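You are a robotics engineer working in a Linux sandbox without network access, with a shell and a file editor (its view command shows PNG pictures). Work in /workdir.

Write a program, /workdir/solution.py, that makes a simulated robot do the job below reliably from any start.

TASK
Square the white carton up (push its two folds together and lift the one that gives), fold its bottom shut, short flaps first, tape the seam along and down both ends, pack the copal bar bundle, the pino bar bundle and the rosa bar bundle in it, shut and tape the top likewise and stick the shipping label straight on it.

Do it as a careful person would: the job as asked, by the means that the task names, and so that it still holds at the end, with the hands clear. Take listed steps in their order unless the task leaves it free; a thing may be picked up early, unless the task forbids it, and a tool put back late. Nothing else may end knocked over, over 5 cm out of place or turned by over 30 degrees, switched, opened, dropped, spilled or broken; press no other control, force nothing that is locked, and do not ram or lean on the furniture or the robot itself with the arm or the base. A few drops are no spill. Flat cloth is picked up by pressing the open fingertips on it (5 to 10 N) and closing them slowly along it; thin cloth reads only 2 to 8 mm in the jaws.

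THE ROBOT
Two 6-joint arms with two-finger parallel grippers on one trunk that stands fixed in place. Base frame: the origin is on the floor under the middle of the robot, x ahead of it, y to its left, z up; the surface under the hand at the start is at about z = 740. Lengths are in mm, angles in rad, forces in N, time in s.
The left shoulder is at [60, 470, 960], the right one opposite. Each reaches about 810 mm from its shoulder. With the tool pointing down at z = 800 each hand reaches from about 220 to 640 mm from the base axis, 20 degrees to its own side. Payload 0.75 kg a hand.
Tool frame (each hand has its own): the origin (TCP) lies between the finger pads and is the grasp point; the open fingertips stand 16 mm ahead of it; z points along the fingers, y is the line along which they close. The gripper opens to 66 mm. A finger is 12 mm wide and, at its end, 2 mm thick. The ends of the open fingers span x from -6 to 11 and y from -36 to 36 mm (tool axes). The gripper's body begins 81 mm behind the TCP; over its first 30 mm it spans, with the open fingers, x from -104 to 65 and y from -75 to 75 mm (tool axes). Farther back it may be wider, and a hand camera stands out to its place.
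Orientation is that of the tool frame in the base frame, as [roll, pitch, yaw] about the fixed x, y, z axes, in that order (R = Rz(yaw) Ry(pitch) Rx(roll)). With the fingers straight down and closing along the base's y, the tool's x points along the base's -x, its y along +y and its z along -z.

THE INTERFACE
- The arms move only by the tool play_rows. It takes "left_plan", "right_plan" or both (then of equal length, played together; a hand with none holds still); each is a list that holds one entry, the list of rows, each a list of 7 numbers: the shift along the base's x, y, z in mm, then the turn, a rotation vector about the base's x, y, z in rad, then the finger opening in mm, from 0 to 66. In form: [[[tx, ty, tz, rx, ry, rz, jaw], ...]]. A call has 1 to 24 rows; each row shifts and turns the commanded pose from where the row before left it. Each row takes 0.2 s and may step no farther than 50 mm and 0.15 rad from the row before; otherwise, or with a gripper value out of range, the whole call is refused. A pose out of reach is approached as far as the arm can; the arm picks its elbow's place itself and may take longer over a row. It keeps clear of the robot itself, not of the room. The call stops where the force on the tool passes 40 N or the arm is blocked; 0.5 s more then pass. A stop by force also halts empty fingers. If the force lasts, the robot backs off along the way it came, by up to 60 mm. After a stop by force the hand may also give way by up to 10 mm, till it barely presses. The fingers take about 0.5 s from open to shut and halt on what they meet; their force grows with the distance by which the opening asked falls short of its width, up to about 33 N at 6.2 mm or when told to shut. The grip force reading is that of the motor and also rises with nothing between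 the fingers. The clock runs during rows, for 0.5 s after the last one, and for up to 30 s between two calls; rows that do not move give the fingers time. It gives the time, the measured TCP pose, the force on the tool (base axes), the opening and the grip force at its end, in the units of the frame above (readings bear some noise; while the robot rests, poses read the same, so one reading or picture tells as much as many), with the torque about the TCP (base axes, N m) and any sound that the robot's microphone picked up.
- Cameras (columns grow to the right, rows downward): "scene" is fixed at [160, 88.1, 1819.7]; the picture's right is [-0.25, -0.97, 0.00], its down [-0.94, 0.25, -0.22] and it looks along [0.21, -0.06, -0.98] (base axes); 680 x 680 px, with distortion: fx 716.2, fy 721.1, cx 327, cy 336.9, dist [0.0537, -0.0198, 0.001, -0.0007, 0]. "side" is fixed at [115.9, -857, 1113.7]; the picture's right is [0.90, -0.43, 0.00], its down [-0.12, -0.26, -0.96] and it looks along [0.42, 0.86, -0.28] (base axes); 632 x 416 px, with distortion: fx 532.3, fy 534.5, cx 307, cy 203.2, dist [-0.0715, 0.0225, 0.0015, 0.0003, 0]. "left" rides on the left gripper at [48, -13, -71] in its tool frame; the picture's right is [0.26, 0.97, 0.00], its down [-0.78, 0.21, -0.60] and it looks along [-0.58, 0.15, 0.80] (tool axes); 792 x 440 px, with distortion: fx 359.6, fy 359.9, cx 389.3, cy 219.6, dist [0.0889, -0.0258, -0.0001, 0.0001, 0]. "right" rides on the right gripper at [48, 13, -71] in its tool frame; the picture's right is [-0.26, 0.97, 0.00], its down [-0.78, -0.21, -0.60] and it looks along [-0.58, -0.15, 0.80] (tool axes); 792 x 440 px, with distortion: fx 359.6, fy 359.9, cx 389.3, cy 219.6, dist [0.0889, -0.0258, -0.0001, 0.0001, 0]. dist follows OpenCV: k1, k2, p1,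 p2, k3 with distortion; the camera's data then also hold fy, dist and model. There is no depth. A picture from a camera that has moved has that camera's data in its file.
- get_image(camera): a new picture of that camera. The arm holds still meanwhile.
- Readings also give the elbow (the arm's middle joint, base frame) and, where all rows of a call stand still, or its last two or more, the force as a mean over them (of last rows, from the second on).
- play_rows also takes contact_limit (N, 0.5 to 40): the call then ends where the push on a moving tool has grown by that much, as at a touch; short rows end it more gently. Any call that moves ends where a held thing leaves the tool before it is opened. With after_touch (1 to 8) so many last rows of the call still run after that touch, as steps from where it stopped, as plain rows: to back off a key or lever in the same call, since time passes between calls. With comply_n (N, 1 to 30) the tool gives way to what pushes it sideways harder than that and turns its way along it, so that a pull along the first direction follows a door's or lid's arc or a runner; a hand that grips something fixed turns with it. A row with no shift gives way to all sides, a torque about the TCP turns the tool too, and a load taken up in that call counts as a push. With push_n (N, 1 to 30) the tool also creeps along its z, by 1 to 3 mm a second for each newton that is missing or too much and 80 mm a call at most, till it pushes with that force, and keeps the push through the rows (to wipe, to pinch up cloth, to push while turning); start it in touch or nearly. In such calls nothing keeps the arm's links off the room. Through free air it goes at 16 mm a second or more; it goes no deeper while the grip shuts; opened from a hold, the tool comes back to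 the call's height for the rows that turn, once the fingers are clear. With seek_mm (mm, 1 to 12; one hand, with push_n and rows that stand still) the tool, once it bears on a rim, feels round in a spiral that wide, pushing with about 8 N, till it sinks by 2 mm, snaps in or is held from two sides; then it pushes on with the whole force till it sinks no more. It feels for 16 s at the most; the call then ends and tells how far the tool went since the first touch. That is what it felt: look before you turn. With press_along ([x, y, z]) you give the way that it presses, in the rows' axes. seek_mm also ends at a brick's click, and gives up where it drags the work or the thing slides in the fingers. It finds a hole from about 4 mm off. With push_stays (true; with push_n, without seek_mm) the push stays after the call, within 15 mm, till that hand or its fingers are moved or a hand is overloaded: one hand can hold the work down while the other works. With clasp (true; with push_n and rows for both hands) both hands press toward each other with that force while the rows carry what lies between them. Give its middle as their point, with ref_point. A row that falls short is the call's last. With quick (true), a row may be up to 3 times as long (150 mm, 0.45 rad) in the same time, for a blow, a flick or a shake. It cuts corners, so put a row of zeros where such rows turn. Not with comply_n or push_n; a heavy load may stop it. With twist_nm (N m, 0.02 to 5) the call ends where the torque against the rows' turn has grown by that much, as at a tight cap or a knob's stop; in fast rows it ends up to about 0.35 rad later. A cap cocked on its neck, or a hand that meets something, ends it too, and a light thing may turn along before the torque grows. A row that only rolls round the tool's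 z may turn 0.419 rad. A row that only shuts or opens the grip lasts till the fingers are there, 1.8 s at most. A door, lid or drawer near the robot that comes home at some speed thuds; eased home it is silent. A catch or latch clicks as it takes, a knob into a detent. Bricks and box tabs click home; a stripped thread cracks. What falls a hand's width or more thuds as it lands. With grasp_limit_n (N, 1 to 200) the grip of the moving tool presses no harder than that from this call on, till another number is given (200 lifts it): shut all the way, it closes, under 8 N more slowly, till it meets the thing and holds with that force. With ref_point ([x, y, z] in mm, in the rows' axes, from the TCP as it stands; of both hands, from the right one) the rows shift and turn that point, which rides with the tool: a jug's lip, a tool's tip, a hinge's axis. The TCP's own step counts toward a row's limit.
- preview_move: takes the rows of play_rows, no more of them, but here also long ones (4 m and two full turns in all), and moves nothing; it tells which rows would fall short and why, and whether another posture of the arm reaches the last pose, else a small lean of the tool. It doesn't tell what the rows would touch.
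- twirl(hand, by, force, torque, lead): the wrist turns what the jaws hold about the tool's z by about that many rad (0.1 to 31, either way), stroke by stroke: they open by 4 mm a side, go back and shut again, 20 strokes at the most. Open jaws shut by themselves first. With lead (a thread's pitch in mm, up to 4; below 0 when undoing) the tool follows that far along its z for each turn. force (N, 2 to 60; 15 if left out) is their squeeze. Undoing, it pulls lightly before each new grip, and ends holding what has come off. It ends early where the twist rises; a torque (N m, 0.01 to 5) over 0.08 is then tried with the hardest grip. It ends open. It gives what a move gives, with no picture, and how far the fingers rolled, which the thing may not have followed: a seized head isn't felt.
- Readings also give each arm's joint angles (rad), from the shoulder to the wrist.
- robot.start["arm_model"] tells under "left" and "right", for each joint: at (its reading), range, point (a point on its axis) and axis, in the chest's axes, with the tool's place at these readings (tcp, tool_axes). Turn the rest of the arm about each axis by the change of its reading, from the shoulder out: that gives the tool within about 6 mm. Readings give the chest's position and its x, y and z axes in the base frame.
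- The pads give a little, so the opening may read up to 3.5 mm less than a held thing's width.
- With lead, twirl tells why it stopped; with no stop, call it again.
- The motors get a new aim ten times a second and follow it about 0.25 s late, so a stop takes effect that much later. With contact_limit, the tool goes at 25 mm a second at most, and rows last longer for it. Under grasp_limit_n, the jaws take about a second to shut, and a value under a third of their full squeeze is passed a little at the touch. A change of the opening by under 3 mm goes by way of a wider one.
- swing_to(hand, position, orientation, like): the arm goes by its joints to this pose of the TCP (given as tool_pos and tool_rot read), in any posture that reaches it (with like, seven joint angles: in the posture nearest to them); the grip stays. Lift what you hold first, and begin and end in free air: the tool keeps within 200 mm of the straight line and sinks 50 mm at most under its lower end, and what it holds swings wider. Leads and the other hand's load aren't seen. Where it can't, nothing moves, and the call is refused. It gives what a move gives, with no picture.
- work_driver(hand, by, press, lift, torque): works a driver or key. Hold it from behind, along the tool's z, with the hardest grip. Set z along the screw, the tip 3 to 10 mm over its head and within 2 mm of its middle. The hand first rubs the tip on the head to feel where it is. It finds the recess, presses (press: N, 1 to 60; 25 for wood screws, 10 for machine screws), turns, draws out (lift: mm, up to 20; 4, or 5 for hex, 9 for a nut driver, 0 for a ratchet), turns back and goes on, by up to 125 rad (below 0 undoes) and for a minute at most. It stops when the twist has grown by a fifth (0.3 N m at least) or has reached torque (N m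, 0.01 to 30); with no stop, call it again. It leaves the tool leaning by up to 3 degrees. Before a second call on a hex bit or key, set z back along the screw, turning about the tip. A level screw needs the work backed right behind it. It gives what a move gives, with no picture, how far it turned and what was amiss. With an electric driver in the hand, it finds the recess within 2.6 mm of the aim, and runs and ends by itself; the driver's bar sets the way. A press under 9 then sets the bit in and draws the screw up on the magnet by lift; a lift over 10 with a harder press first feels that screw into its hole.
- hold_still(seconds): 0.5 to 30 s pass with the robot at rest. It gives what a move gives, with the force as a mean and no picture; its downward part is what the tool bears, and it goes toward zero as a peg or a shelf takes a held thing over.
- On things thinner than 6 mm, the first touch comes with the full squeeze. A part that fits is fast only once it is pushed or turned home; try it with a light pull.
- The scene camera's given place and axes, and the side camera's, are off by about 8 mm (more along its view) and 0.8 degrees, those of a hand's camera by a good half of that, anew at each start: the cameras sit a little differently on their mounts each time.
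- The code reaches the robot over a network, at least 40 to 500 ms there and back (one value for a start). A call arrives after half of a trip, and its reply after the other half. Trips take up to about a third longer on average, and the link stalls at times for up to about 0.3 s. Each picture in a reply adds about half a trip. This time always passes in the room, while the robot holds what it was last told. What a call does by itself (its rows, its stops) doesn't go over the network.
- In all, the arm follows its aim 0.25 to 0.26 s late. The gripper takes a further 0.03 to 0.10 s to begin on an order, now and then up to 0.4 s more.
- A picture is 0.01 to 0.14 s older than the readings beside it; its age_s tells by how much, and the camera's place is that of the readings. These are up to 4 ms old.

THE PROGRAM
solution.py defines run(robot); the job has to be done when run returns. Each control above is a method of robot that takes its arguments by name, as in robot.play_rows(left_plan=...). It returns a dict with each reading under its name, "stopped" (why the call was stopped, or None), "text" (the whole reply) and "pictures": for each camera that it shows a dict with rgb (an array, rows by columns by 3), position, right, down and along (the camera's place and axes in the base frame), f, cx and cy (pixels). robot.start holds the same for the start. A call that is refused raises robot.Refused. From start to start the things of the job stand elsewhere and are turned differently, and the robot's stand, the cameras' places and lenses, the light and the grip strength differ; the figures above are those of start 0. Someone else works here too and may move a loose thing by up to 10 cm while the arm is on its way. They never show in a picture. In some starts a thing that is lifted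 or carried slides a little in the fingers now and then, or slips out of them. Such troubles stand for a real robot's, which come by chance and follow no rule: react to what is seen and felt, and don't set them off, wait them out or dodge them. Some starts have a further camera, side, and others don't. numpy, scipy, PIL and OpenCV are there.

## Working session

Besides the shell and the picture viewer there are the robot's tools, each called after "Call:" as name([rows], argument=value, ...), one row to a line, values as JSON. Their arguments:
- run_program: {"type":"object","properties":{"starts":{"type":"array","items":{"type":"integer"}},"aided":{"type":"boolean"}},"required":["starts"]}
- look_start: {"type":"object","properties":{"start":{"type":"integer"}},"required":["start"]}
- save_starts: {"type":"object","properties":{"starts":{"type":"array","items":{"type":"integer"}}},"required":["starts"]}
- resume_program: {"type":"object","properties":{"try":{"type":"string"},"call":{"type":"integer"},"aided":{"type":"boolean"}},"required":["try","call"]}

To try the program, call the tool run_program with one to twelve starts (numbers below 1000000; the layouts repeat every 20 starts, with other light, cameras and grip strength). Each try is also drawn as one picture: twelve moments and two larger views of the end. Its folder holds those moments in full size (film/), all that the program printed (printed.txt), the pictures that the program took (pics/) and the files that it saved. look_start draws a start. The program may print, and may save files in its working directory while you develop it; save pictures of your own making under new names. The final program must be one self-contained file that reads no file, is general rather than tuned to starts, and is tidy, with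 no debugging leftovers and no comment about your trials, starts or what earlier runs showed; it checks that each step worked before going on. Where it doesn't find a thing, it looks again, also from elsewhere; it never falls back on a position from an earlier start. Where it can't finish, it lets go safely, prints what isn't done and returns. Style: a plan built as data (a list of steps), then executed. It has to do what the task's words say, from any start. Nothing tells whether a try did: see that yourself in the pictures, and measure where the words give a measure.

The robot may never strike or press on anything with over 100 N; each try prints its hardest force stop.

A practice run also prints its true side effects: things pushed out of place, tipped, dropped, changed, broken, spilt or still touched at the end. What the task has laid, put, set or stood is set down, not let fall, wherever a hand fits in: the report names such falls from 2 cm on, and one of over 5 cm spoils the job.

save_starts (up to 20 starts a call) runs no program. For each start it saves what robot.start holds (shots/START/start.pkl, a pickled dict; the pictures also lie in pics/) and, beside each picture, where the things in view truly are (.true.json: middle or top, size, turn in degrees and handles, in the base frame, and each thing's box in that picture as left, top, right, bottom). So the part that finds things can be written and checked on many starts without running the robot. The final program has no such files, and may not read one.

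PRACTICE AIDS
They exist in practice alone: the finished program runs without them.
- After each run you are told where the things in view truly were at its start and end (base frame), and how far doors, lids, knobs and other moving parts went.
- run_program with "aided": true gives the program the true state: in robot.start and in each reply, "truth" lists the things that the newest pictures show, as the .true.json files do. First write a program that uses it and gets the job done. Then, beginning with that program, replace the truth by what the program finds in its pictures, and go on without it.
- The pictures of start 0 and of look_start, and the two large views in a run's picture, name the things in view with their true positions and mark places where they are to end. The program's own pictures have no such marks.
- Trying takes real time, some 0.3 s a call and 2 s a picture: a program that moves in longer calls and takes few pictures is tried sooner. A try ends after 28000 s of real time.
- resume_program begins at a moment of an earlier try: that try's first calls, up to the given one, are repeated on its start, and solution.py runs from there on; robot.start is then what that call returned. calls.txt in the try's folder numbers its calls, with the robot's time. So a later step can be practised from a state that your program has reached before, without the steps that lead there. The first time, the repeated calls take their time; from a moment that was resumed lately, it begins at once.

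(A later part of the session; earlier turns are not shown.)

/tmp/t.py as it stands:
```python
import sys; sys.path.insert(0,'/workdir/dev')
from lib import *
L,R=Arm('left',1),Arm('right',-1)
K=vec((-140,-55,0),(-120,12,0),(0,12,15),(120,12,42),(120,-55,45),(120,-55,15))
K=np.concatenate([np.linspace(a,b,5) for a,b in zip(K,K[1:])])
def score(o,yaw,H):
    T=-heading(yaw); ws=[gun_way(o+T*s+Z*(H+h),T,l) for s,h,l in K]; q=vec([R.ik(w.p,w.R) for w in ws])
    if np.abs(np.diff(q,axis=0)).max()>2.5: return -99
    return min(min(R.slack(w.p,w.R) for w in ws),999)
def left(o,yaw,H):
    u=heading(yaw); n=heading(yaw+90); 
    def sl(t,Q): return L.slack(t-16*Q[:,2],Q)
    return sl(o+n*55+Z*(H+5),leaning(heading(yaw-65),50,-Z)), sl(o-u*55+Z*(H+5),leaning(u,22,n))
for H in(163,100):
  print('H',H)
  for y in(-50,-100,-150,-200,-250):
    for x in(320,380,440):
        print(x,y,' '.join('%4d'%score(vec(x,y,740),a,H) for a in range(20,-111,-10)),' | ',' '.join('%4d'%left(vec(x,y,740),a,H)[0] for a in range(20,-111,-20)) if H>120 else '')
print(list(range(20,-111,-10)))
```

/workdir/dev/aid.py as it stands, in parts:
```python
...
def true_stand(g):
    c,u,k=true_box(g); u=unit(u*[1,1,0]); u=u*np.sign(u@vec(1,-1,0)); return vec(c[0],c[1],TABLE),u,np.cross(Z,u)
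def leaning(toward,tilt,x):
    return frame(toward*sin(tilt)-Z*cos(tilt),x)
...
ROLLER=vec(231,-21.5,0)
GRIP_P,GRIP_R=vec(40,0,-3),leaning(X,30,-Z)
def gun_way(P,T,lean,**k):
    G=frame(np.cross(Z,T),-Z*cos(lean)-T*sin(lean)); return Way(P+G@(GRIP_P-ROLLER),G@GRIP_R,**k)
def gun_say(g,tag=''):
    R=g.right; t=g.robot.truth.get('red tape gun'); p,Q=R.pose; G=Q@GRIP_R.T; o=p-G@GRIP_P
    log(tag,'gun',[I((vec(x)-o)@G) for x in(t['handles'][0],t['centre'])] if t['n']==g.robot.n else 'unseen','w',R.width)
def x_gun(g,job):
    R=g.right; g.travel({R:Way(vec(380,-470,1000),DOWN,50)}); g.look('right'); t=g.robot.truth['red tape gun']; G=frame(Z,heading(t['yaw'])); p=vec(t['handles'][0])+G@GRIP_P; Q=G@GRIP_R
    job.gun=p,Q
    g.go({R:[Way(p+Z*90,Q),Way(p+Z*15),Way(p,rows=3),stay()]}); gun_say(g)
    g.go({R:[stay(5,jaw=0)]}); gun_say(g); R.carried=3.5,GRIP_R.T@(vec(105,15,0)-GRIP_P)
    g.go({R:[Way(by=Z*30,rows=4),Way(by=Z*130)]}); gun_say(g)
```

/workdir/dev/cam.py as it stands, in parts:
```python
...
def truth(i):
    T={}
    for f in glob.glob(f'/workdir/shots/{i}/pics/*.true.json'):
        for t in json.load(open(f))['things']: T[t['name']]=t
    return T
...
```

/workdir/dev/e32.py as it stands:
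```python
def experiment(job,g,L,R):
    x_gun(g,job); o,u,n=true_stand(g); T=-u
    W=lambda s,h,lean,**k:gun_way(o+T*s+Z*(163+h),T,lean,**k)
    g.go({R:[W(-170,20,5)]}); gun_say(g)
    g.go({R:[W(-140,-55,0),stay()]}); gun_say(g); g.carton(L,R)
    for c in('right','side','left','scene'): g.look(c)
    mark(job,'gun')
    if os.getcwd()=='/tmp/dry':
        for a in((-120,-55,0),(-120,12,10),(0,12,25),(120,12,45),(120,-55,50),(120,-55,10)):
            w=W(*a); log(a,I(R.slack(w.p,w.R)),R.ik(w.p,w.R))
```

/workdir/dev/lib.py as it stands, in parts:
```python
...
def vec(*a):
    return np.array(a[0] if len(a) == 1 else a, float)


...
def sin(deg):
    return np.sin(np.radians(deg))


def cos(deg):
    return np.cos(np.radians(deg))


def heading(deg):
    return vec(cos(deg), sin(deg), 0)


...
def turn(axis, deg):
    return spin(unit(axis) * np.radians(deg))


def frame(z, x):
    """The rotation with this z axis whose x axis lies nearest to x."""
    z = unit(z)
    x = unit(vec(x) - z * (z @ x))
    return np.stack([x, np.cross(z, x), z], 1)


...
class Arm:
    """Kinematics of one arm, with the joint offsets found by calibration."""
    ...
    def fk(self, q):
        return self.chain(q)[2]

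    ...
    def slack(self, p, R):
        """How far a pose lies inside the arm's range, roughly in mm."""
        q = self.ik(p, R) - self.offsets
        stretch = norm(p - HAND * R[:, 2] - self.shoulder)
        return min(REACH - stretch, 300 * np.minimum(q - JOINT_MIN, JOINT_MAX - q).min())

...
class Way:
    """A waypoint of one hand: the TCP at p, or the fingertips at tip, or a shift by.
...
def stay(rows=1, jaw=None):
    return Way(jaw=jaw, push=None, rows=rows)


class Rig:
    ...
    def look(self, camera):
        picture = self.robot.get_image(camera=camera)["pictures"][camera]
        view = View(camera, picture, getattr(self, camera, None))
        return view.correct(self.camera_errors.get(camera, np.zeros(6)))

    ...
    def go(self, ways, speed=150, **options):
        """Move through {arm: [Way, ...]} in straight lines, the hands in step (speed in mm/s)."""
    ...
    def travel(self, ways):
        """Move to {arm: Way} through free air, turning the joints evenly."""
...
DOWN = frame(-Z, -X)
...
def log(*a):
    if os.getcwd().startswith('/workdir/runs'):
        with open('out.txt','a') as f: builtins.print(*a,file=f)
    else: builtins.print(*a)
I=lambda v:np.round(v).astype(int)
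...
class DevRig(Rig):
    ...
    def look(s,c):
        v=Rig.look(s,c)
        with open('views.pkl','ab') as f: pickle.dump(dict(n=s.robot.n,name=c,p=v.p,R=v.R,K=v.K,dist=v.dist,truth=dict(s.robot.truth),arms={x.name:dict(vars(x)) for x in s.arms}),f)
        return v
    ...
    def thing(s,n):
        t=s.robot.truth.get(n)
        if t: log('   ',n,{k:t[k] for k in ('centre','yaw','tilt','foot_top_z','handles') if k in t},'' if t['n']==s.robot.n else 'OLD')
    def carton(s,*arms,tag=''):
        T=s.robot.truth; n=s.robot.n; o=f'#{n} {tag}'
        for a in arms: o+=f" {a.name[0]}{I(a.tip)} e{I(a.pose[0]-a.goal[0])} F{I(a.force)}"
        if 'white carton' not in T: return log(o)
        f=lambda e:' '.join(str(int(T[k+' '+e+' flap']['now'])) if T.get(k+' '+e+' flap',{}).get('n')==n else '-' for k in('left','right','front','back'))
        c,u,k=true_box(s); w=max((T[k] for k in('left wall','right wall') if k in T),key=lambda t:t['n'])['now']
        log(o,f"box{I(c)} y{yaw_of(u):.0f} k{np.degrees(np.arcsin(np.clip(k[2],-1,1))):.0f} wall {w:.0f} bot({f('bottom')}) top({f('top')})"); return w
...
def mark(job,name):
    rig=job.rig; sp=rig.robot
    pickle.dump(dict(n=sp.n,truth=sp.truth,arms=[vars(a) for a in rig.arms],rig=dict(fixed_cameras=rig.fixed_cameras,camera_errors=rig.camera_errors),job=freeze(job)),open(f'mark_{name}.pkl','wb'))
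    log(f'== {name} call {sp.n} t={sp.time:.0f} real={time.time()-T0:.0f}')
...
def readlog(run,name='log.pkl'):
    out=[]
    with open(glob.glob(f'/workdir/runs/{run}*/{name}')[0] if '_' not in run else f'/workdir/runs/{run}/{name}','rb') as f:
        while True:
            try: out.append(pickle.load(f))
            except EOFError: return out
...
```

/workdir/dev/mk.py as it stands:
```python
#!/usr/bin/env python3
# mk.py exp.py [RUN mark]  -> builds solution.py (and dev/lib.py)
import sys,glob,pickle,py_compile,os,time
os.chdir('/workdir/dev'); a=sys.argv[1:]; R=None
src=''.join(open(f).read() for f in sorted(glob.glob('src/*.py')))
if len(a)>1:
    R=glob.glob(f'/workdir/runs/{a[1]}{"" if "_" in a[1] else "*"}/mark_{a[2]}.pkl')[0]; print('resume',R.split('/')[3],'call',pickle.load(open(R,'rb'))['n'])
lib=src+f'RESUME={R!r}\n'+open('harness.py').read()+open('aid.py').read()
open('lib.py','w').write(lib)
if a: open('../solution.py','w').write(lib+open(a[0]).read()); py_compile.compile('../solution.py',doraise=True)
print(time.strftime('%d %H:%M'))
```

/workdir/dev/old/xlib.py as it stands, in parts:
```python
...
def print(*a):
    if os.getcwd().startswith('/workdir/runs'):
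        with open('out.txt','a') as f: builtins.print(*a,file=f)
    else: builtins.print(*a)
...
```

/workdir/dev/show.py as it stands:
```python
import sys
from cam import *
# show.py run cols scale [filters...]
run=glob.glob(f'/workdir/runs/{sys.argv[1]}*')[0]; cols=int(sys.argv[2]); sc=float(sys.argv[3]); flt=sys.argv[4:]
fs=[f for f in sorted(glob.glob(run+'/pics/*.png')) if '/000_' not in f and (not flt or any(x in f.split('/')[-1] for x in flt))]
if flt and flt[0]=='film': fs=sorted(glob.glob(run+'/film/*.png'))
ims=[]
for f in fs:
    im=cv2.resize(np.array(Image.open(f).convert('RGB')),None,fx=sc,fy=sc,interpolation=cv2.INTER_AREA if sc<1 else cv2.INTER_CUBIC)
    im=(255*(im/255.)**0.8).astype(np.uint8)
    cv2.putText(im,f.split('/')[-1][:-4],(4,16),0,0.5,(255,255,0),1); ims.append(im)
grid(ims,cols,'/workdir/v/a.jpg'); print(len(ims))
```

```bash
cd /workdir/dev; python3 - <<'E'
s=open('aid.py').read()
s=s.replace("GRIP_P,GRIP_R=vec(40,0,-3),leaning(X,30,-Z)","GRIP_P,GRIP_R=vec(40,0,0),leaning(X,56,Z)")
a=s.index('def x_gun')
s=s[:a]+'''def x_gun(g,job):
    R=g.right; g.travel({R:Way(vec(380,-470,1000),DOWN,50)}); g.look('right'); t=g.robot.truth['red tape gun']; G=frame(Z,heading(t['yaw'])); p=vec(t['handles'][0])+G@GRIP_P
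    Q=max((frame(-Z,heading(t['yaw']+d)) for d in(0,-3,3,-6,6,-9,9)),key=lambda Q:min(2,R.slack(p,Q))); gx=Q[:,0]
    job.gun=p,Q
    g.travel({R:Way(p+Z*110,Q)}); g.go({R:[Way(p+Z*15),Way(p,rows=3),stay()]}); g.thing('red tape gun')
    g.go({R:[stay(5,jaw=0)]}); g.thing('red tape gun'); R.carried=3.5,GRIP_R.T@(vec(105,15,0)-GRIP_P)
    g.go({R:[Way(p+200*(Z*sin(a)+gx*(1-cos(a))*.5)) for a in(15,30,45,60)]+[Way(p+Z*270)]},speed=100); gun_say(g)
    sg=np.sign(R.read[5])
    g.go({R:[Way(R=turn(Z,sg*a)@Q) for a in(45,90)]}); gx=R.goal[1][:,0]
    g.go({R:[Way(R=leaning(gx,40,Z)),stay(3)]}); gun_say(g)
    g.go({R:[Way(R=leaning(gx,0,gx))]}); gun_say(g)
'''
open('aid.py','w').write(s)
E
sed -i 's/g.go({R:\[W(-170,20,5)\]})/g.travel({R:W(-170,20,5)})/' e32.py
./mk.py e32.py 031 long;  ST=365,-137,-37 python3 dry.py 4; python3 /tmp/t.py | cut -c1-80
```

```text
resume 031_start4 call 142
23 00:00
SLACK 5 right [ 410.9 -486.1  879. ] [-0.05, 0.15, 2.02, -0.0, 0.97, -3.03] g.travel({R:Way(p+Z*110,Q)}); g.go({R:[Way(p+Z*15),Way(p,rows=3),stay()]}); g.thing('red t
SLACK 5 right [ 410.9 -486.1  855.2] [-0.05, 0.2, 2.05, -0.0, 0.9, -3.03] g.travel({R:Way(p+Z*110,Q)}); g.go({R:[Way(p+Z*15),Way(p,rows=3),stay()]}); g.thing('red t
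SLACK 5 right [ 410.9 -486.1  769. ] [-0.05, 0.41, 2.1, -0.0, 0.63, -3.03] g.go({R:[stay(5,jaw=0)]}); g.thing('red tape gun'); R.carried=3.5,GRIP_R.T@(vec(105,15,0)-
SLACK 1 right [ 460.3 -493.9  942.2] [-0.06, 0.2, 1.71, -0.0, 1.23, -3.04] g.go({R:[Way(p+200*(Z*sin(a)+gx*(1-cos(a))*.5)) for a in(15,30,45,60)]+[Way(p+Z*270)]},spe
 gun unseen w 0
 gun unseen w 0
 gun unseen w 0
 gun unseen w 0
 gun unseen w 0
== gun call 157 t=31 real=0
(-120, -55, 0) 142 [ 0.4  0.1  1.6  0.3  0.9 -0.6]
(-120, 12, 10) 123 [ 0.6 -0.   1.5  0.1  1.  -0.4]
(0, 12, 25) 146 [ 1.2 -0.   1.7 -0.6  1.1  0.3]
(120, 12, 45) 86 [ 1.7  0.4  1.3 -0.9  1.5  0.6]
(120, -55, 50) 103 [ 1.7  0.5  1.4 -1.   1.4  0.8]
(120, -55, 10) 166 [ 1.3  0.   1.7 -0.4  0.9  0.5]
time 31
H 163
320 -50  -46  -21    3   29   55   42   -8  -57 -103 -144 -181 -213 -240 -260  |
380 -50  -87  -63  -38  -12   14   40   -4  -56 -105 -150 -190 -226 -257 -281  |
440 -50 -132 -108  -83  -56  -29   -2   -5  -60 -112 -160 -204 -243 -277 -306  |
320 -100  -19    3   27   53   78   86   36  -11  -56  -97 -134 -166 -193 -215  
380 -100  -62  -40  -15    9   35   61   41   -9  -58 -103 -144 -180 -211 -237  
440 -100 -108  -86  -62  -36   -9   16   39  -14  -65 -114 -158 -198 -233 -263  
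320 -150    4   25   48   72   97  121   81   34   -9  -50  -87 -120 -148 -171  
380 -150  -40  -19    3   27   53   78   86   35  -12  -57  -98 -135 -167 -194  
440 -150  -87  -67  -44  -19    6   32   58   31  -20  -68 -113 -154 -190 -221  
320 -200   24   44   65   88  111  135  124   79   35   -4  -41  -74 -103 -127  
380 -200  -21   -2   19   42   66   90  115   80   33  -11  -52  -90 -123 -151  
440 -200  -70  -51  -29   -6   18   43   69   75   24  -23  -69 -110 -147 -180  
320 -250  -99   58   78   99  121  143  165  122   80   41    4  -29  -58  -84  
380 -250   -6   11   30   52   74   98  122  124   78   33   -7  -46  -80 -110  
440 -250  -55  -38  -19    2   26   50   75  100   68   20  -25  -67 -106 -140  
H 100
320 -50  -18    7   34   61   89   66   12  -37  -84 -127 -165 -198 -226 -247  |
380 -50  -61  -36  -10   17   45   73   17  -36  -86 -132 -174 -211 -243 -269  |
440 -50  -99  -83  -56  -29    0   27   15  -40  -93 -143 -188 -229 -264 -294  |
320 -100    9   33   59   86  113  112   59    9  -36  -78 -116 -149 -178 -200  
380 -100  -35  -11   13   40   68   95   64   11  -38  -84 -126 -164 -196 -223  
440 -100  -99  -60  -34   -7   19   48   63    7  -46  -96 -141 -182 -219 -250  
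320 -150   34   57   81  107  133  157  106   57   11  -30  -68 -102 -130 -154  
380 -150  -12    9   33   59   86  113  111   59    9  -37  -79 -117 -150 -178  
440 -150  -61  -40  -16    9   36   64   92   54    0  -49  -95 -137 -174 -206  
320 -200   21   66   99  124  149  174  152  104   59   17  -21  -55  -84 -109  
380 -200    7   27   50   74  100  126  153  106   56   10  -32  -71 -105 -134  
440 -200  -43  -23   -1   23   49   76  103  100   47   -2  -49  -92 -130 -163  
320 -250  -99   39   86  133  157  181  197  150  106   64   26   -8  -39  -65  
380 -250    8   17   60   85  109  135  161  152  103   56   13  -25  -61  -92  
440 -250  -28  -10   10   33   57   84  110  137   93   42   -4  -48  -88 -123  
[20, 10, 0, -10, -20, -30, -40, -50, -60, -70, -80, -90, -100, -110]
```

Call:
resume_program(try="031_start4", call=142, aided=true)

```text
start 4: the program ran to its end; ended at 300 s after 15 calls; force stops 0; side effects: order carton back bottom is still touched; order carton front bottom is still touched; order gun is still touched; order gun does not stay where it was left; picture: runs/032_start4/film.png
truly, at the start (base frame, mm): white carton middle [377.0, -93.0, 742.0], turned -88.0 degrees; copal bar bundle middle [352.0, 61.0, 753.0], turned -81.0 degrees; white carton inside top [335.0, -95.0, 808.0], turned -88.0 degrees; pino bar bundle middle [299.0, 151.0, 753.0], turned -110.0 degrees; rosa bar bundle middle [296.0, 290.0, 753.0], turned 119.0 degrees; shipping label middle [471.0, 183.0, 815.0], turned -72.0 degrees; label feeder middle [507.0, 195.0, 777.0], turned -72.0 degrees; white carton left bottom flap middle [298.0, -56.0, 748.0], turned to 0.0 degrees (shut 90.0, open 0.0); white carton front bottom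 flap middle [296.0, -96.0, 742.0], turned to 0.0 degrees (shut 90.0, open 0.0); white carton left wall middle [376.0, -53.0, 748.0], turned to 2.0 degrees (shut 90.0, open 0.0); white carton left top flap middle [453.0, -50.0, 748.0], turned to 0.0 degrees (shut 90.0, open 0.0); white carton back bottom flap middle [302.0, -226.0, 750.0], turned to 0.0 degrees (shut 90.0, open 0.0); white carton front top flap middle [459.0, -90.0, 742.0], turned to 0.0 degrees (shut 90.0, open 0.0); white carton back wall middle [383.0, -223.0, 750.0], turned to 178.0 degrees (shut 90.0, open 0.0); white carton right bottom flap middle [307.0, -266.0, 744.0], turned to -0.0 degrees (shut 90.0, open 0.0); white carton right wall middle [384.0, -263.0, 744.0], turned to 2.0 degrees (shut 90.0, open 0.0)
truly, at the end (base frame, mm): white carton middle [404.0, -82.0, 854.0], turned 144.0 degrees; copal bar bundle middle [352.0, 61.0, 753.0], turned -81.0 degrees; white carton inside top [364.0, -136.0, 896.0], turned 144.0 degrees; pino bar bundle middle [299.0, 151.0, 753.0], turned -110.0 degrees; rosa bar bundle middle [296.0, 290.0, 753.0], turned 119.0 degrees; shipping label middle [471.0, 183.0, 815.0], turned -72.0 degrees; white carton right bottom flap middle [304.0, -92.0, 898.0], turned to 89.8 degrees (shut 90.0, open 0.0); white carton front bottom flap middle [384.0, -109.0, 902.0], turned to 89.8 degrees (shut 90.0, open 0.0); white carton back bottom flap middle [343.0, -162.0, 902.0], turned to 90.2 degrees (shut 90.0, open 0.0); white carton right wall middle [278.0, -72.0, 854.0], turned to 89.5 degrees (shut 90.0, open 0.0); red tape gun middle [496.0, -245.0, 964.0], turned 57.0 degrees; white carton back wall middle [324.0, -189.0, 854.0], turned to 90.5 degrees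 (shut 90.0, open 0.0); white carton left bottom flap middle [423.0, -179.0, 897.0], turned to 91.6 degrees (shut 90.0, open 0.0); white carton right top flap middle [278.0, -72.0, 776.0], turned to -0.0 degrees (shut 90.0, open 0.0); white carton front top flap middle [404.0, -81.0, 773.0], turned to -1.5 degrees (shut 90.0, open 0.0); white carton left wall middle [450.0, -199.0, 854.0], turned to 89.5 degrees (shut 90.0, open 0.0)
truly, parts that move: white carton left bottom flap turns from 90 (shut) to 0 (open) degrees: 0 at the start, 0 to 151.8 on the way, 91.6 at the end; white carton front bottom flap turns from 90 (shut) to 0 (open) degrees: 0 at the start, 0 to 89.8 on the way, 89.8 at the end; white carton left wall turns from 90 (shut) to 0 (open) degrees: 2 at the start, 2 to 90 on the way, 89.5 at the end; white carton left top flap turns from 90 (shut) to 0 (open) degrees: 0 at the start, 0 to 0 on the way, 0 at the end; white carton back bottom flap turns from 90 (shut) to 0 (open) degrees: 0 at the start, -1.7 to 90.2 on the way, 90.2 at the end; white carton front top flap turns from 90 (shut) to 0 (open) degrees: 0 at the start, -1.7 to 1 on the way, -1.5 at the end; white carton back wall turns from 90 (shut) to 0 (open) degrees: 178 at the start, 90 to 178 on the way, 90.5 at the end; white carton right bottom flap turns from 90 (shut) to 0 (open) degrees: -0 at the start, -0.7 to 134.6 on the way, 89.8 at the end
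```

```bash
cd /workdir/dev; ./o 032; python3 show.py 032 3 0.7
```

```text
00:03
--- 032_start4
 red tape gun {'centre': [466.0,-473.0,769.0],'yaw': -3.0,'tilt': 0,'foot_top_z': [740.0,798.0],'handles': [[371.0,-484.0,769.0]]} 
 red tape gun {'centre': [466.0,-472.0,769.0],'yaw': -4.0,'tilt': 0,'foot_top_z': [740.0,798.0],'handles': [[371.0,-484.0,769.0]]} 
 gun [array([10,0,-13]),array([96,18,22])] w 21.7
 gun [array([16,-8,9]),array([109,10,5])] w 21.7
 gun [array([15,-7,9]),array([109,10,6])] w 21.7
 gun [array([16,-8,12]),array([108,9,9])] w 21.7
 gun [array([16,-9,12]),array([109,9,9])] w 21.7
#153 l[338 -114 908] e[6 3 1] F[3 -1 9] r[499 -225 1021] e[0 -1 -5] F[1 0 -3] box[364 -136 854] y143 k-90 wall 90 bot(91 89 89 90) top(- 0 -1 -)
== gun call 157 t=298 real=133
6
```

View /workdir/v/a.jpg

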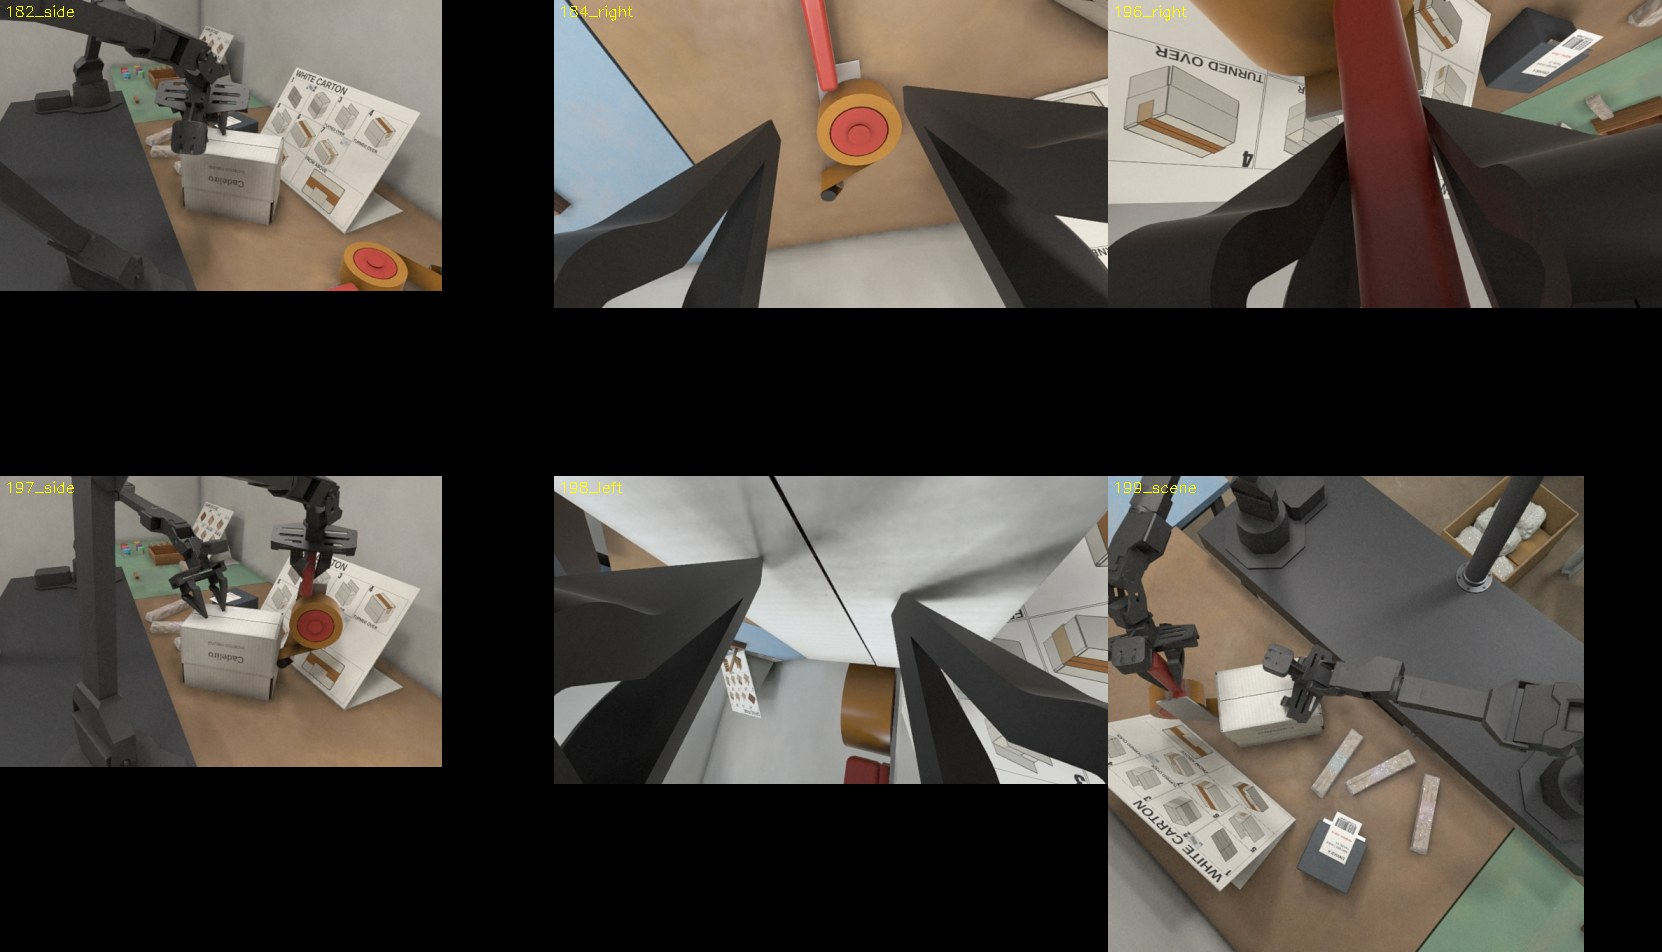

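```bash
cd /workdir/dev; sed -i 's/GRIP_P,GRIP_R=vec(40,0,0),leaning(X,56,Z)/GRIP_P,GRIP_R=vec(25,7,-10.5),leaning(X,58,Z)/; s/p=vec(t\[.handles.\]\[0\])+G@GRIP_P/p=vec(t["handles"][0])+G@vec(40,0,0)/' aid.py
cat > e33.py <<'E'
def experiment(job,g,L,R):
    o,u,n=true_stand(g); T=-u
    W=lambda s,h,lean,**k:gun_way(o+T*s+Z*(163+h),T,lean,**k)
    def do(*ws,speed=40):
        g.go({R:list(ws)+[stay()]},speed=speed); p,Q=R.pose; G=Q@GRIP_R.T; P=p+G@(ROLLER-GRIP_P)-o; B=vec(T,n,Z)
        g.carton(tag=f'roller{I(B@P-[0,0,163])} F{I(B@R.force)} L{I(B@L.force)}'); gun_say(g)
    do(W(-120,-55,0),W(-119,-55,0,push=T*5,rows=3))
    do(W(-119,-20,0,push=T*5)); g.look('side')
    do(W(-119,0,0,push=T*5),W(-116,8,0,push=T*4-Z*4),W(-108,11,0,push=T*2-Z*7),W(-90,11,3,push=T*2-Z*8)); g.look('side'); g.look('left')
    do(W(-30,11,5,push=T*2-Z*8)); g.look('side'); g.look('scene'); mark(job,'half')
E
./mk.py e33.py 032 gun
```

```text
resume 032_start4 call 157
23 00:04
```

Call:
resume_program(try="032_start4", call=157, aided=true)

```text
start 4: the program ran to its end; ended at 311 s after 9 calls; force stops 0; side effects: order carton back bottom is still touched; order carton front bottom is still touched; picture: runs/033_start4/film.png
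truly, at the start (base frame, mm): white carton middle [377.0, -93.0, 742.0], turned -88.0 degrees; copal bar bundle middle [352.0, 61.0, 753.0], turned -81.0 degrees; white carton inside top [335.0, -95.0, 808.0], turned -88.0 degrees; pino bar bundle middle [299.0, 151.0, 753.0], turned -110.0 degrees; rosa bar bundle middle [296.0, 290.0, 753.0], turned 119.0 degrees; shipping label middle [471.0, 183.0, 815.0], turned -72.0 degrees; label feeder middle [507.0, 195.0, 777.0], turned -72.0 degrees; white carton left bottom flap middle [298.0, -56.0, 748.0], turned to 0.0 degrees (shut 90.0, open 0.0); white carton front bottom flap middle [296.0, -96.0, 742.0], turned to 0.0 degrees (shut 90.0, open 0.0); white carton left wall middle [376.0, -53.0, 748.0], turned to 2.0 degrees (shut 90.0, open 0.0); white carton left top flap middle [453.0, -50.0, 748.0], turned to 0.0 degrees (shut 90.0, open 0.0); white carton back bottom flap middle [302.0, -226.0, 750.0], turned to 0.0 degrees (shut 90.0, open 0.0); white carton front top flap middle [459.0, -90.0, 742.0], turned to 0.0 degrees (shut 90.0, open 0.0); white carton back wall middle [383.0, -223.0, 750.0], turned to 178.0 degrees (shut 90.0, open 0.0); white carton right bottom flap middle [307.0, -266.0, 744.0], turned to -0.0 degrees (shut 90.0, open 0.0); white carton right wall middle [384.0, -263.0, 744.0], turned to 2.0 degrees (shut 90.0, open 0.0)
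truly, at the end (base frame, mm): white carton middle [405.0, -84.0, 854.0], turned 144.0 degrees; copal bar bundle middle [352.0, 61.0, 753.0], turned -81.0 degrees; white carton inside top [365.0, -138.0, 896.0], turned 144.0 degrees; pino bar bundle middle [299.0, 151.0, 753.0], turned -110.0 degrees; rosa bar bundle middle [296.0, 290.0, 753.0], turned 119.0 degrees; shipping label middle [471.0, 183.0, 815.0], turned -72.0 degrees; white carton right bottom flap middle [305.0, -94.0, 899.0], turned to 89.1 degrees (shut 90.0, open 0.0); white carton front bottom flap middle [386.0, -110.0, 908.0], turned to 79.8 degrees (shut 90.0, open 0.0); white carton back bottom flap middle [344.0, -164.0, 907.0], turned to 81.8 degrees (shut 90.0, open 0.0); white carton left bottom flap middle [424.0, -181.0, 897.0], turned to 91.6 degrees (shut 90.0, open 0.0); white carton right wall middle [279.0, -74.0, 854.0], turned to 89.3 degrees (shut 90.0, open 0.0); white carton back wall middle [325.0, -191.0, 854.0], turned to 90.7 degrees (shut 90.0, open 0.0); white carton left wall middle [451.0, -201.0, 854.0], turned to 89.3 degrees (shut 90.0, open 0.0); white carton right top flap middle [279.0, -74.0, 777.0], turned to -0.0 degrees (shut 90.0, open 0.0); white carton front top flap middle [406.0, -83.0, 773.0], turned to -1.5 degrees (shut 90.0, open 0.0); white carton back top flap middle [325.0, -190.0, 773.0], turned to 2.3 degrees (shut 90.0, open 0.0)
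truly, parts that move: white carton left bottom flap turns from 90 (shut) to 0 (open) degrees: 0 at the start, 0 to 91.6 on the way, 91.6 at the end; white carton front bottom flap turns from 90 (shut) to 0 (open) degrees: 0 at the start, 0 to 89.7 on the way, 79.8 at the end; white carton left wall turns from 90 (shut) to 0 (open) degrees: 2 at the start, 2 to 89.5 on the way, 89.3 at the end; white carton left top flap turns from 90 (shut) to 0 (open) degrees: 0 at the start, 0 to 0 on the way, 0 at the end; white carton back bottom flap turns from 90 (shut) to 0 (open) degrees: 0 at the start, 0 to 90.2 on the way, 81.8 at the end; white carton front top flap turns from 90 (shut) to 0 (open) degrees: 0 at the start, -1.7 to 0 on the way, -1.5 at the end; white carton back wall turns from 90 (shut) to 0 (open) degrees: 178 at the start, 90.5 to 178 on the way, 90.7 at the end; white carton right bottom flap turns from 90 (shut) to 0 (open) degrees: -0 at the start, -0 to 89.8 on the way, 89.1 at the end
```

```bash
cd /workdir/dev; ./o 033; python3 show.py 033 2 1
```

```text
00:06
--- 033_start4
#158 roller[-142 16 -200] F[-2 4 0] L[0 -1 4] box[365 -138 854] y143 k-90 wall 89 bot(91 89 81 83) top(0 0 - -)
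 gun unseen w 0.0
#159 roller[-140 18 -158] F[0 2 -3] L[0 0 4] box[365 -138 854] y143 k-90 wall 89 bot(91 89 80 82) top(- 0 -1 2)
 gun unseen w 0.0
#161 roller[-117 13 -139] F[-2 4 0] L[0 0 4] box[365 -138 854] y143 k-90 wall 89 bot(91 89 80 82) top(- 0 -1 2)
 gun unseen w 0.0
#164 roller[-58 14 -137] F[-2 4 0] L[-1 1 5] box[365 -138 854] y143 k-90 wall 89 bot(91 89 79 81) top(- 0 -1 2)
 gun unseen w 0.0
== half call 166 t=310 real=66
6
```

View /workdir/v/a.jpg

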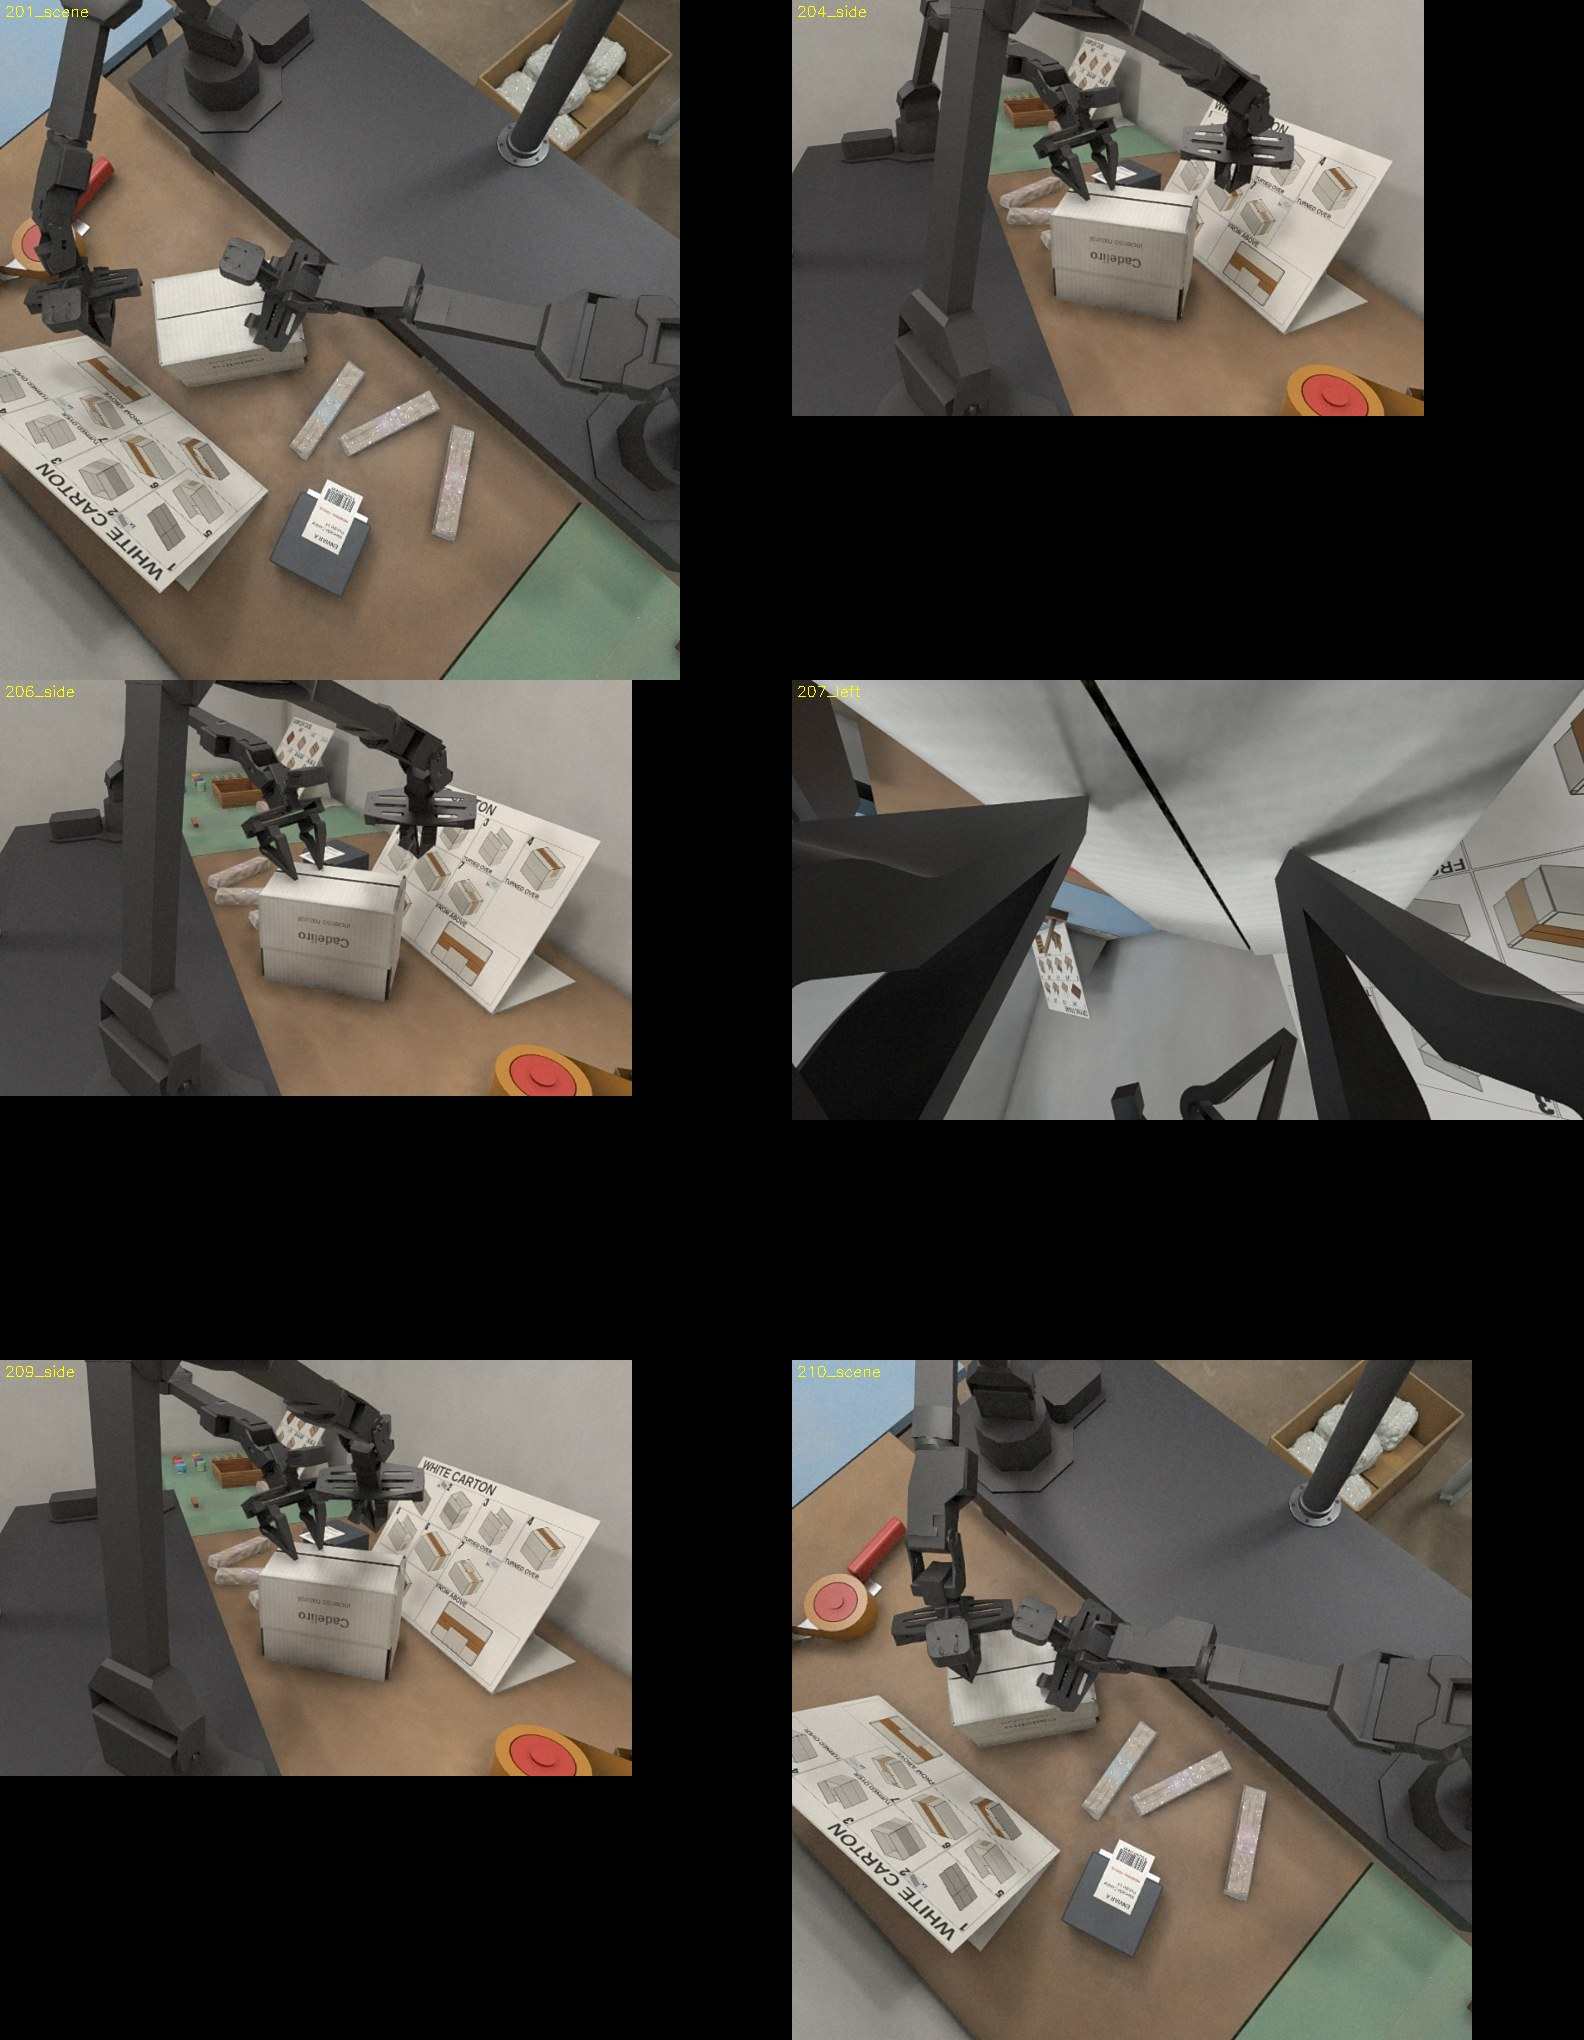

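```bash
cd /workdir/runs; tail -22 032*/calls.txt | cut -c1-150; echo; tail -14 033*/calls.txt | cut -c1-150; head -3 033*/calls.txt | cut -c1-200; cat 033*/printed.txt
```

```text
136 260.3 s play_rows
137 262.1 s play_rows
138 264.4 s play_rows
139 266.2 s play_rows
140 266.4 s get_image
141 266.8 s get_image
142 267.2 s get_image
143 272.3 s play_rows
144 272.5 s get_image
145 277.6 s play_rows
146 280.0 s play_rows
147 282.0 s play_rows
148 286.1 s play_rows
149 289.3 s play_rows
150 291.8 s play_rows
151 294.0 s play_rows
152 296.8 s play_rows
153 298.3 s play_rows
154 298.6 s get_image
155 299.0 s get_image
156 299.4 s get_image
157 299.8 s get_image

153 297.1 s play_rows
154 297.3 s get_image
155 297.7 s get_image
156 298.1 s get_image
157 298.5 s get_image
158 300.8 s play_rows
159 302.9 s play_rows
160 303.1 s get_image
161 306.4 s play_rows
162 306.7 s get_image
163 307.1 s get_image
164 310.0 s play_rows
165 310.2 s get_image
166 310.6 s get_image
1 1.3 s swing_to
2 2.8 s swing_to
3 6.1 s play_rows
```

```bash
cd /workdir/runs; paste 026*/calls.txt 030*/calls.txt 031*/calls.txt 032*/calls.txt 033*/calls.txt | awk 'NR%12==0 || NR>121' | cut -c1-170; cd ../dev; python3 show.py 033 4 0.6 film; python3 - <<'E'
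from lib import *
for r in readlog('032')[-1:]+readlog('033')[:1]:
    for a in 'left','right':
        A=Arm(a,1 if a=='left' else -1); d=r['arms'][a]; print(r['n'],a,A.fk(d['read'])[0],d['aim'][0],d['width'])
E
```

```text
12 25.4 s play_rows	12 25.4 s play_rows	12 25.4 s play_rows	12 25.4 s play_rows	12 25.4 s play_rows
24 46.4 s get_image	24 46.4 s get_image	24 46.4 s get_image	24 46.4 s get_image	24 46.4 s get_image
36 64.5 s play_rows	36 64.5 s play_rows	36 64.5 s play_rows	36 64.5 s play_rows	36 64.5 s play_rows
48 79.4 s play_rows	48 79.4 s play_rows	48 79.4 s play_rows	48 79.4 s play_rows	48 79.4 s play_rows
60 95.7 s play_rows	60 95.7 s play_rows	60 95.7 s play_rows	60 95.7 s play_rows	60 95.7 s play_rows
72 114.1 s play_rows	72 114.1 s play_rows	72 114.1 s play_rows	72 114.1 s play_rows	72 114.1 s play_rows
84 127.5 s play_rows	84 127.5 s play_rows	84 127.5 s play_rows	84 127.5 s play_rows	84 127.5 s play_rows
96 148.6 s play_rows	96 148.6 s play_rows	96 148.6 s play_rows	96 148.6 s play_rows	96 148.6 s play_rows
108 170.2 s play_rows	108 170.2 s play_rows	108 170.2 s play_rows	108 170.2 s play_rows	108 170.2 s play_rows
	120 215.8 s play_rows	120 215.8 s play_rows	120 215.8 s play_rows	120 215.8 s play_rows
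	122 217.6 s get_image	122 217.6 s get_image	122 217.6 s get_image	122 217.6 s get_image
	123 222.5 s play_rows	123 223.3 s play_rows	123 223.3 s play_rows	123 223.3 s play_rows
	124 223.9 s play_rows	124 228.8 s play_rows	124 228.8 s play_rows	124 228.8 s play_rows
	125 226.7 s play_rows	125 230.2 s play_rows	125 230.2 s play_rows	125 230.2 s play_rows
	126 228.4 s play_rows	126 233.1 s play_rows	126 233.1 s play_rows	126 233.1 s play_rows
	127 239.2 s hold_still	127 234.7 s play_rows	127 234.7 s play_rows	127 234.7 s play_rows
	128 241.4 s play_rows	128 236.3 s play_rows	128 236.3 s play_rows	128 236.3 s play_rows
	129 241.7 s get_image	129 247.1 s hold_still	129 247.1 s hold_still	129 247.1 s hold_still
	130 247.4 s play_rows	130 247.3 s get_image	130 247.3 s get_image	130 247.3 s get_image
	131 248.8 s play_rows	131 249.7 s play_rows	131 249.7 s play_rows	131 249.7 s play_rows
	132 250.3 s play_rows	132 249.9 s get_image	132 249.9 s get_image	132 249.9 s get_image
	133 252.4 s play_rows	133 255.6 s play_rows	133 255.6 s play_rows	133 255.6 s play_rows
	134 254.0 s play_rows	134 256.7 s play_rows	134 256.7 s play_rows	134 256.7 s play_rows
		135 258.2 s play_rows	135 258.2 s play_rows	135 258.2 s play_rows
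		136 260.3 s play_rows	136 260.3 s play_rows	136 260.3 s play_rows
		137 262.1 s play_rows	137 262.1 s play_rows	137 262.1 s play_rows
		138 264.4 s play_rows	138 264.4 s play_rows	138 264.4 s play_rows
		139 266.2 s play_rows	139 266.2 s play_rows	139 266.2 s play_rows
		140 266.4 s get_image	140 266.4 s get_image	140 266.4 s get_image
		141 266.8 s get_image	141 266.8 s get_image	141 266.8 s get_image
		142 267.2 s get_image	142 267.2 s get_image	142 267.2 s get_image
			143 272.3 s play_rows	143 272.3 s play_rows
			144 272.5 s get_image	144 272.5 s get_image
			145 277.6 s play_rows	145 277.6 s play_rows
			146 280.0 s play_rows	146 280.0 s play_rows
			147 282.0 s play_rows	147 282.0 s play_rows
			148 286.1 s play_rows	148 284.8 s play_rows
			149 289.3 s play_rows	149 288.0 s play_rows
			150 291.8 s play_rows	150 290.6 s play_rows
			151 294.0 s play_rows	151 292.7 s play_rows
			152 296.8 s play_rows	152 295.5 s play_rows
			153 298.3 s play_rows	153 297.1 s play_rows
			154 298.6 s get_image	154 297.3 s get_image
			155 299.0 s get_image	155 297.7 s get_image
			156 299.4 s get_image	156 298.1 s get_image
			157 299.8 s get_image	157 298.5 s get_image
				158 300.8 s play_rows
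				159 302.9 s play_rows
				160 303.1 s get_image
				161 306.4 s play_rows
				162 306.7 s get_image
				163 307.1 s get_image
				164 310.0 s play_rows
				165 310.2 s get_image
				166 310.6 s get_image
12
153 left [ 326.9 -103.8  913.9] [ 318.8 -104.3  908.5] 53.5
153 right [ 486.2 -231.3 1032. ] [ 486.2 -230.3 1040.4] 21.7
158 left [ 327.7 -105.7  919.8] [ 318.8 -104.3  908.5] 54.3
158 right [ 507.3 -216.4  907.1] [ 474.1 -208.9 1069.2] 0.0
```

View /workdir/v/a.jpg

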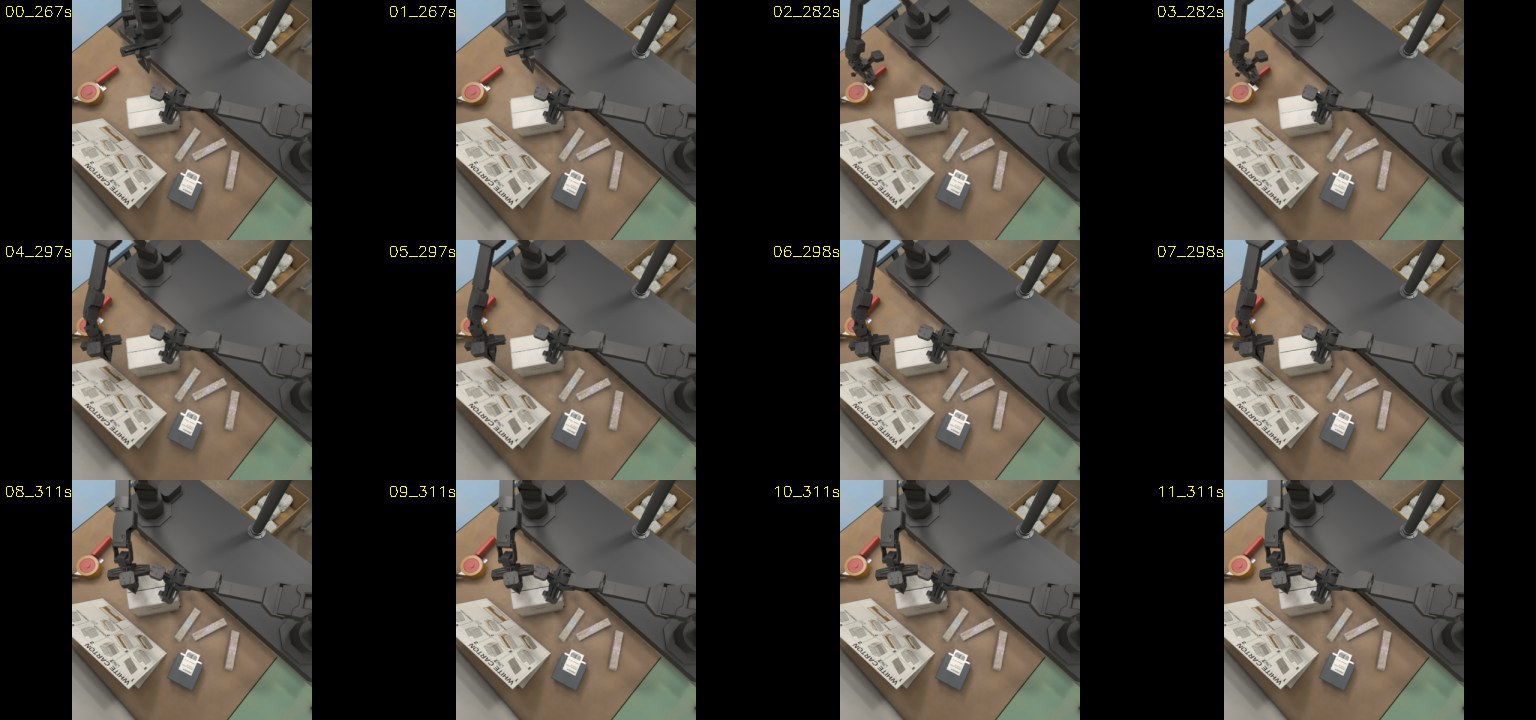

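```bash
cd /workdir/dev; sed -i 's/G@vec(40,0,0)/G@vec(40,0,-6)/' aid.py
python3 - <<'E'
s=open('aid.py').read()
s+='''def gun_fix(g):
    global GRIP_P,GRIP_R
    R=g.right; t=g.robot.truth['red tape gun']; assert t['n']==g.robot.n; p,Q=R.pose; h,c=[(vec(x)-p)@Q for x in(t['handles'][0],t['centre'])]
    d=c-h; psi=np.degrees(np.arctan2(d[2],d[0])); GRIP_R=leaning(X,psi,Z); GRIP_P=vec(94.3,16,0)-GRIP_R@c; log('grip',GRIP_P,round(psi))
'''
open('aid.py','w').write(s)
s=open('e33.py').read()
s=s.replace("    o,u,n=true_stand(g); T=-u","    x_gun(g,job); o,u,n=true_stand(g); T=-u").replace("    do(W(-120,-55,0),","    g.travel({R:W(-150,30,5)}); gun_fix(g); do(W(-138,-55,0),speed=100)\n    do(W(-120,-55,0),")
open('e33.py','w').write(s)
E
./mk.py e33.py 031 long
```

```text
resume 031_start4 call 142
23 00:06
```

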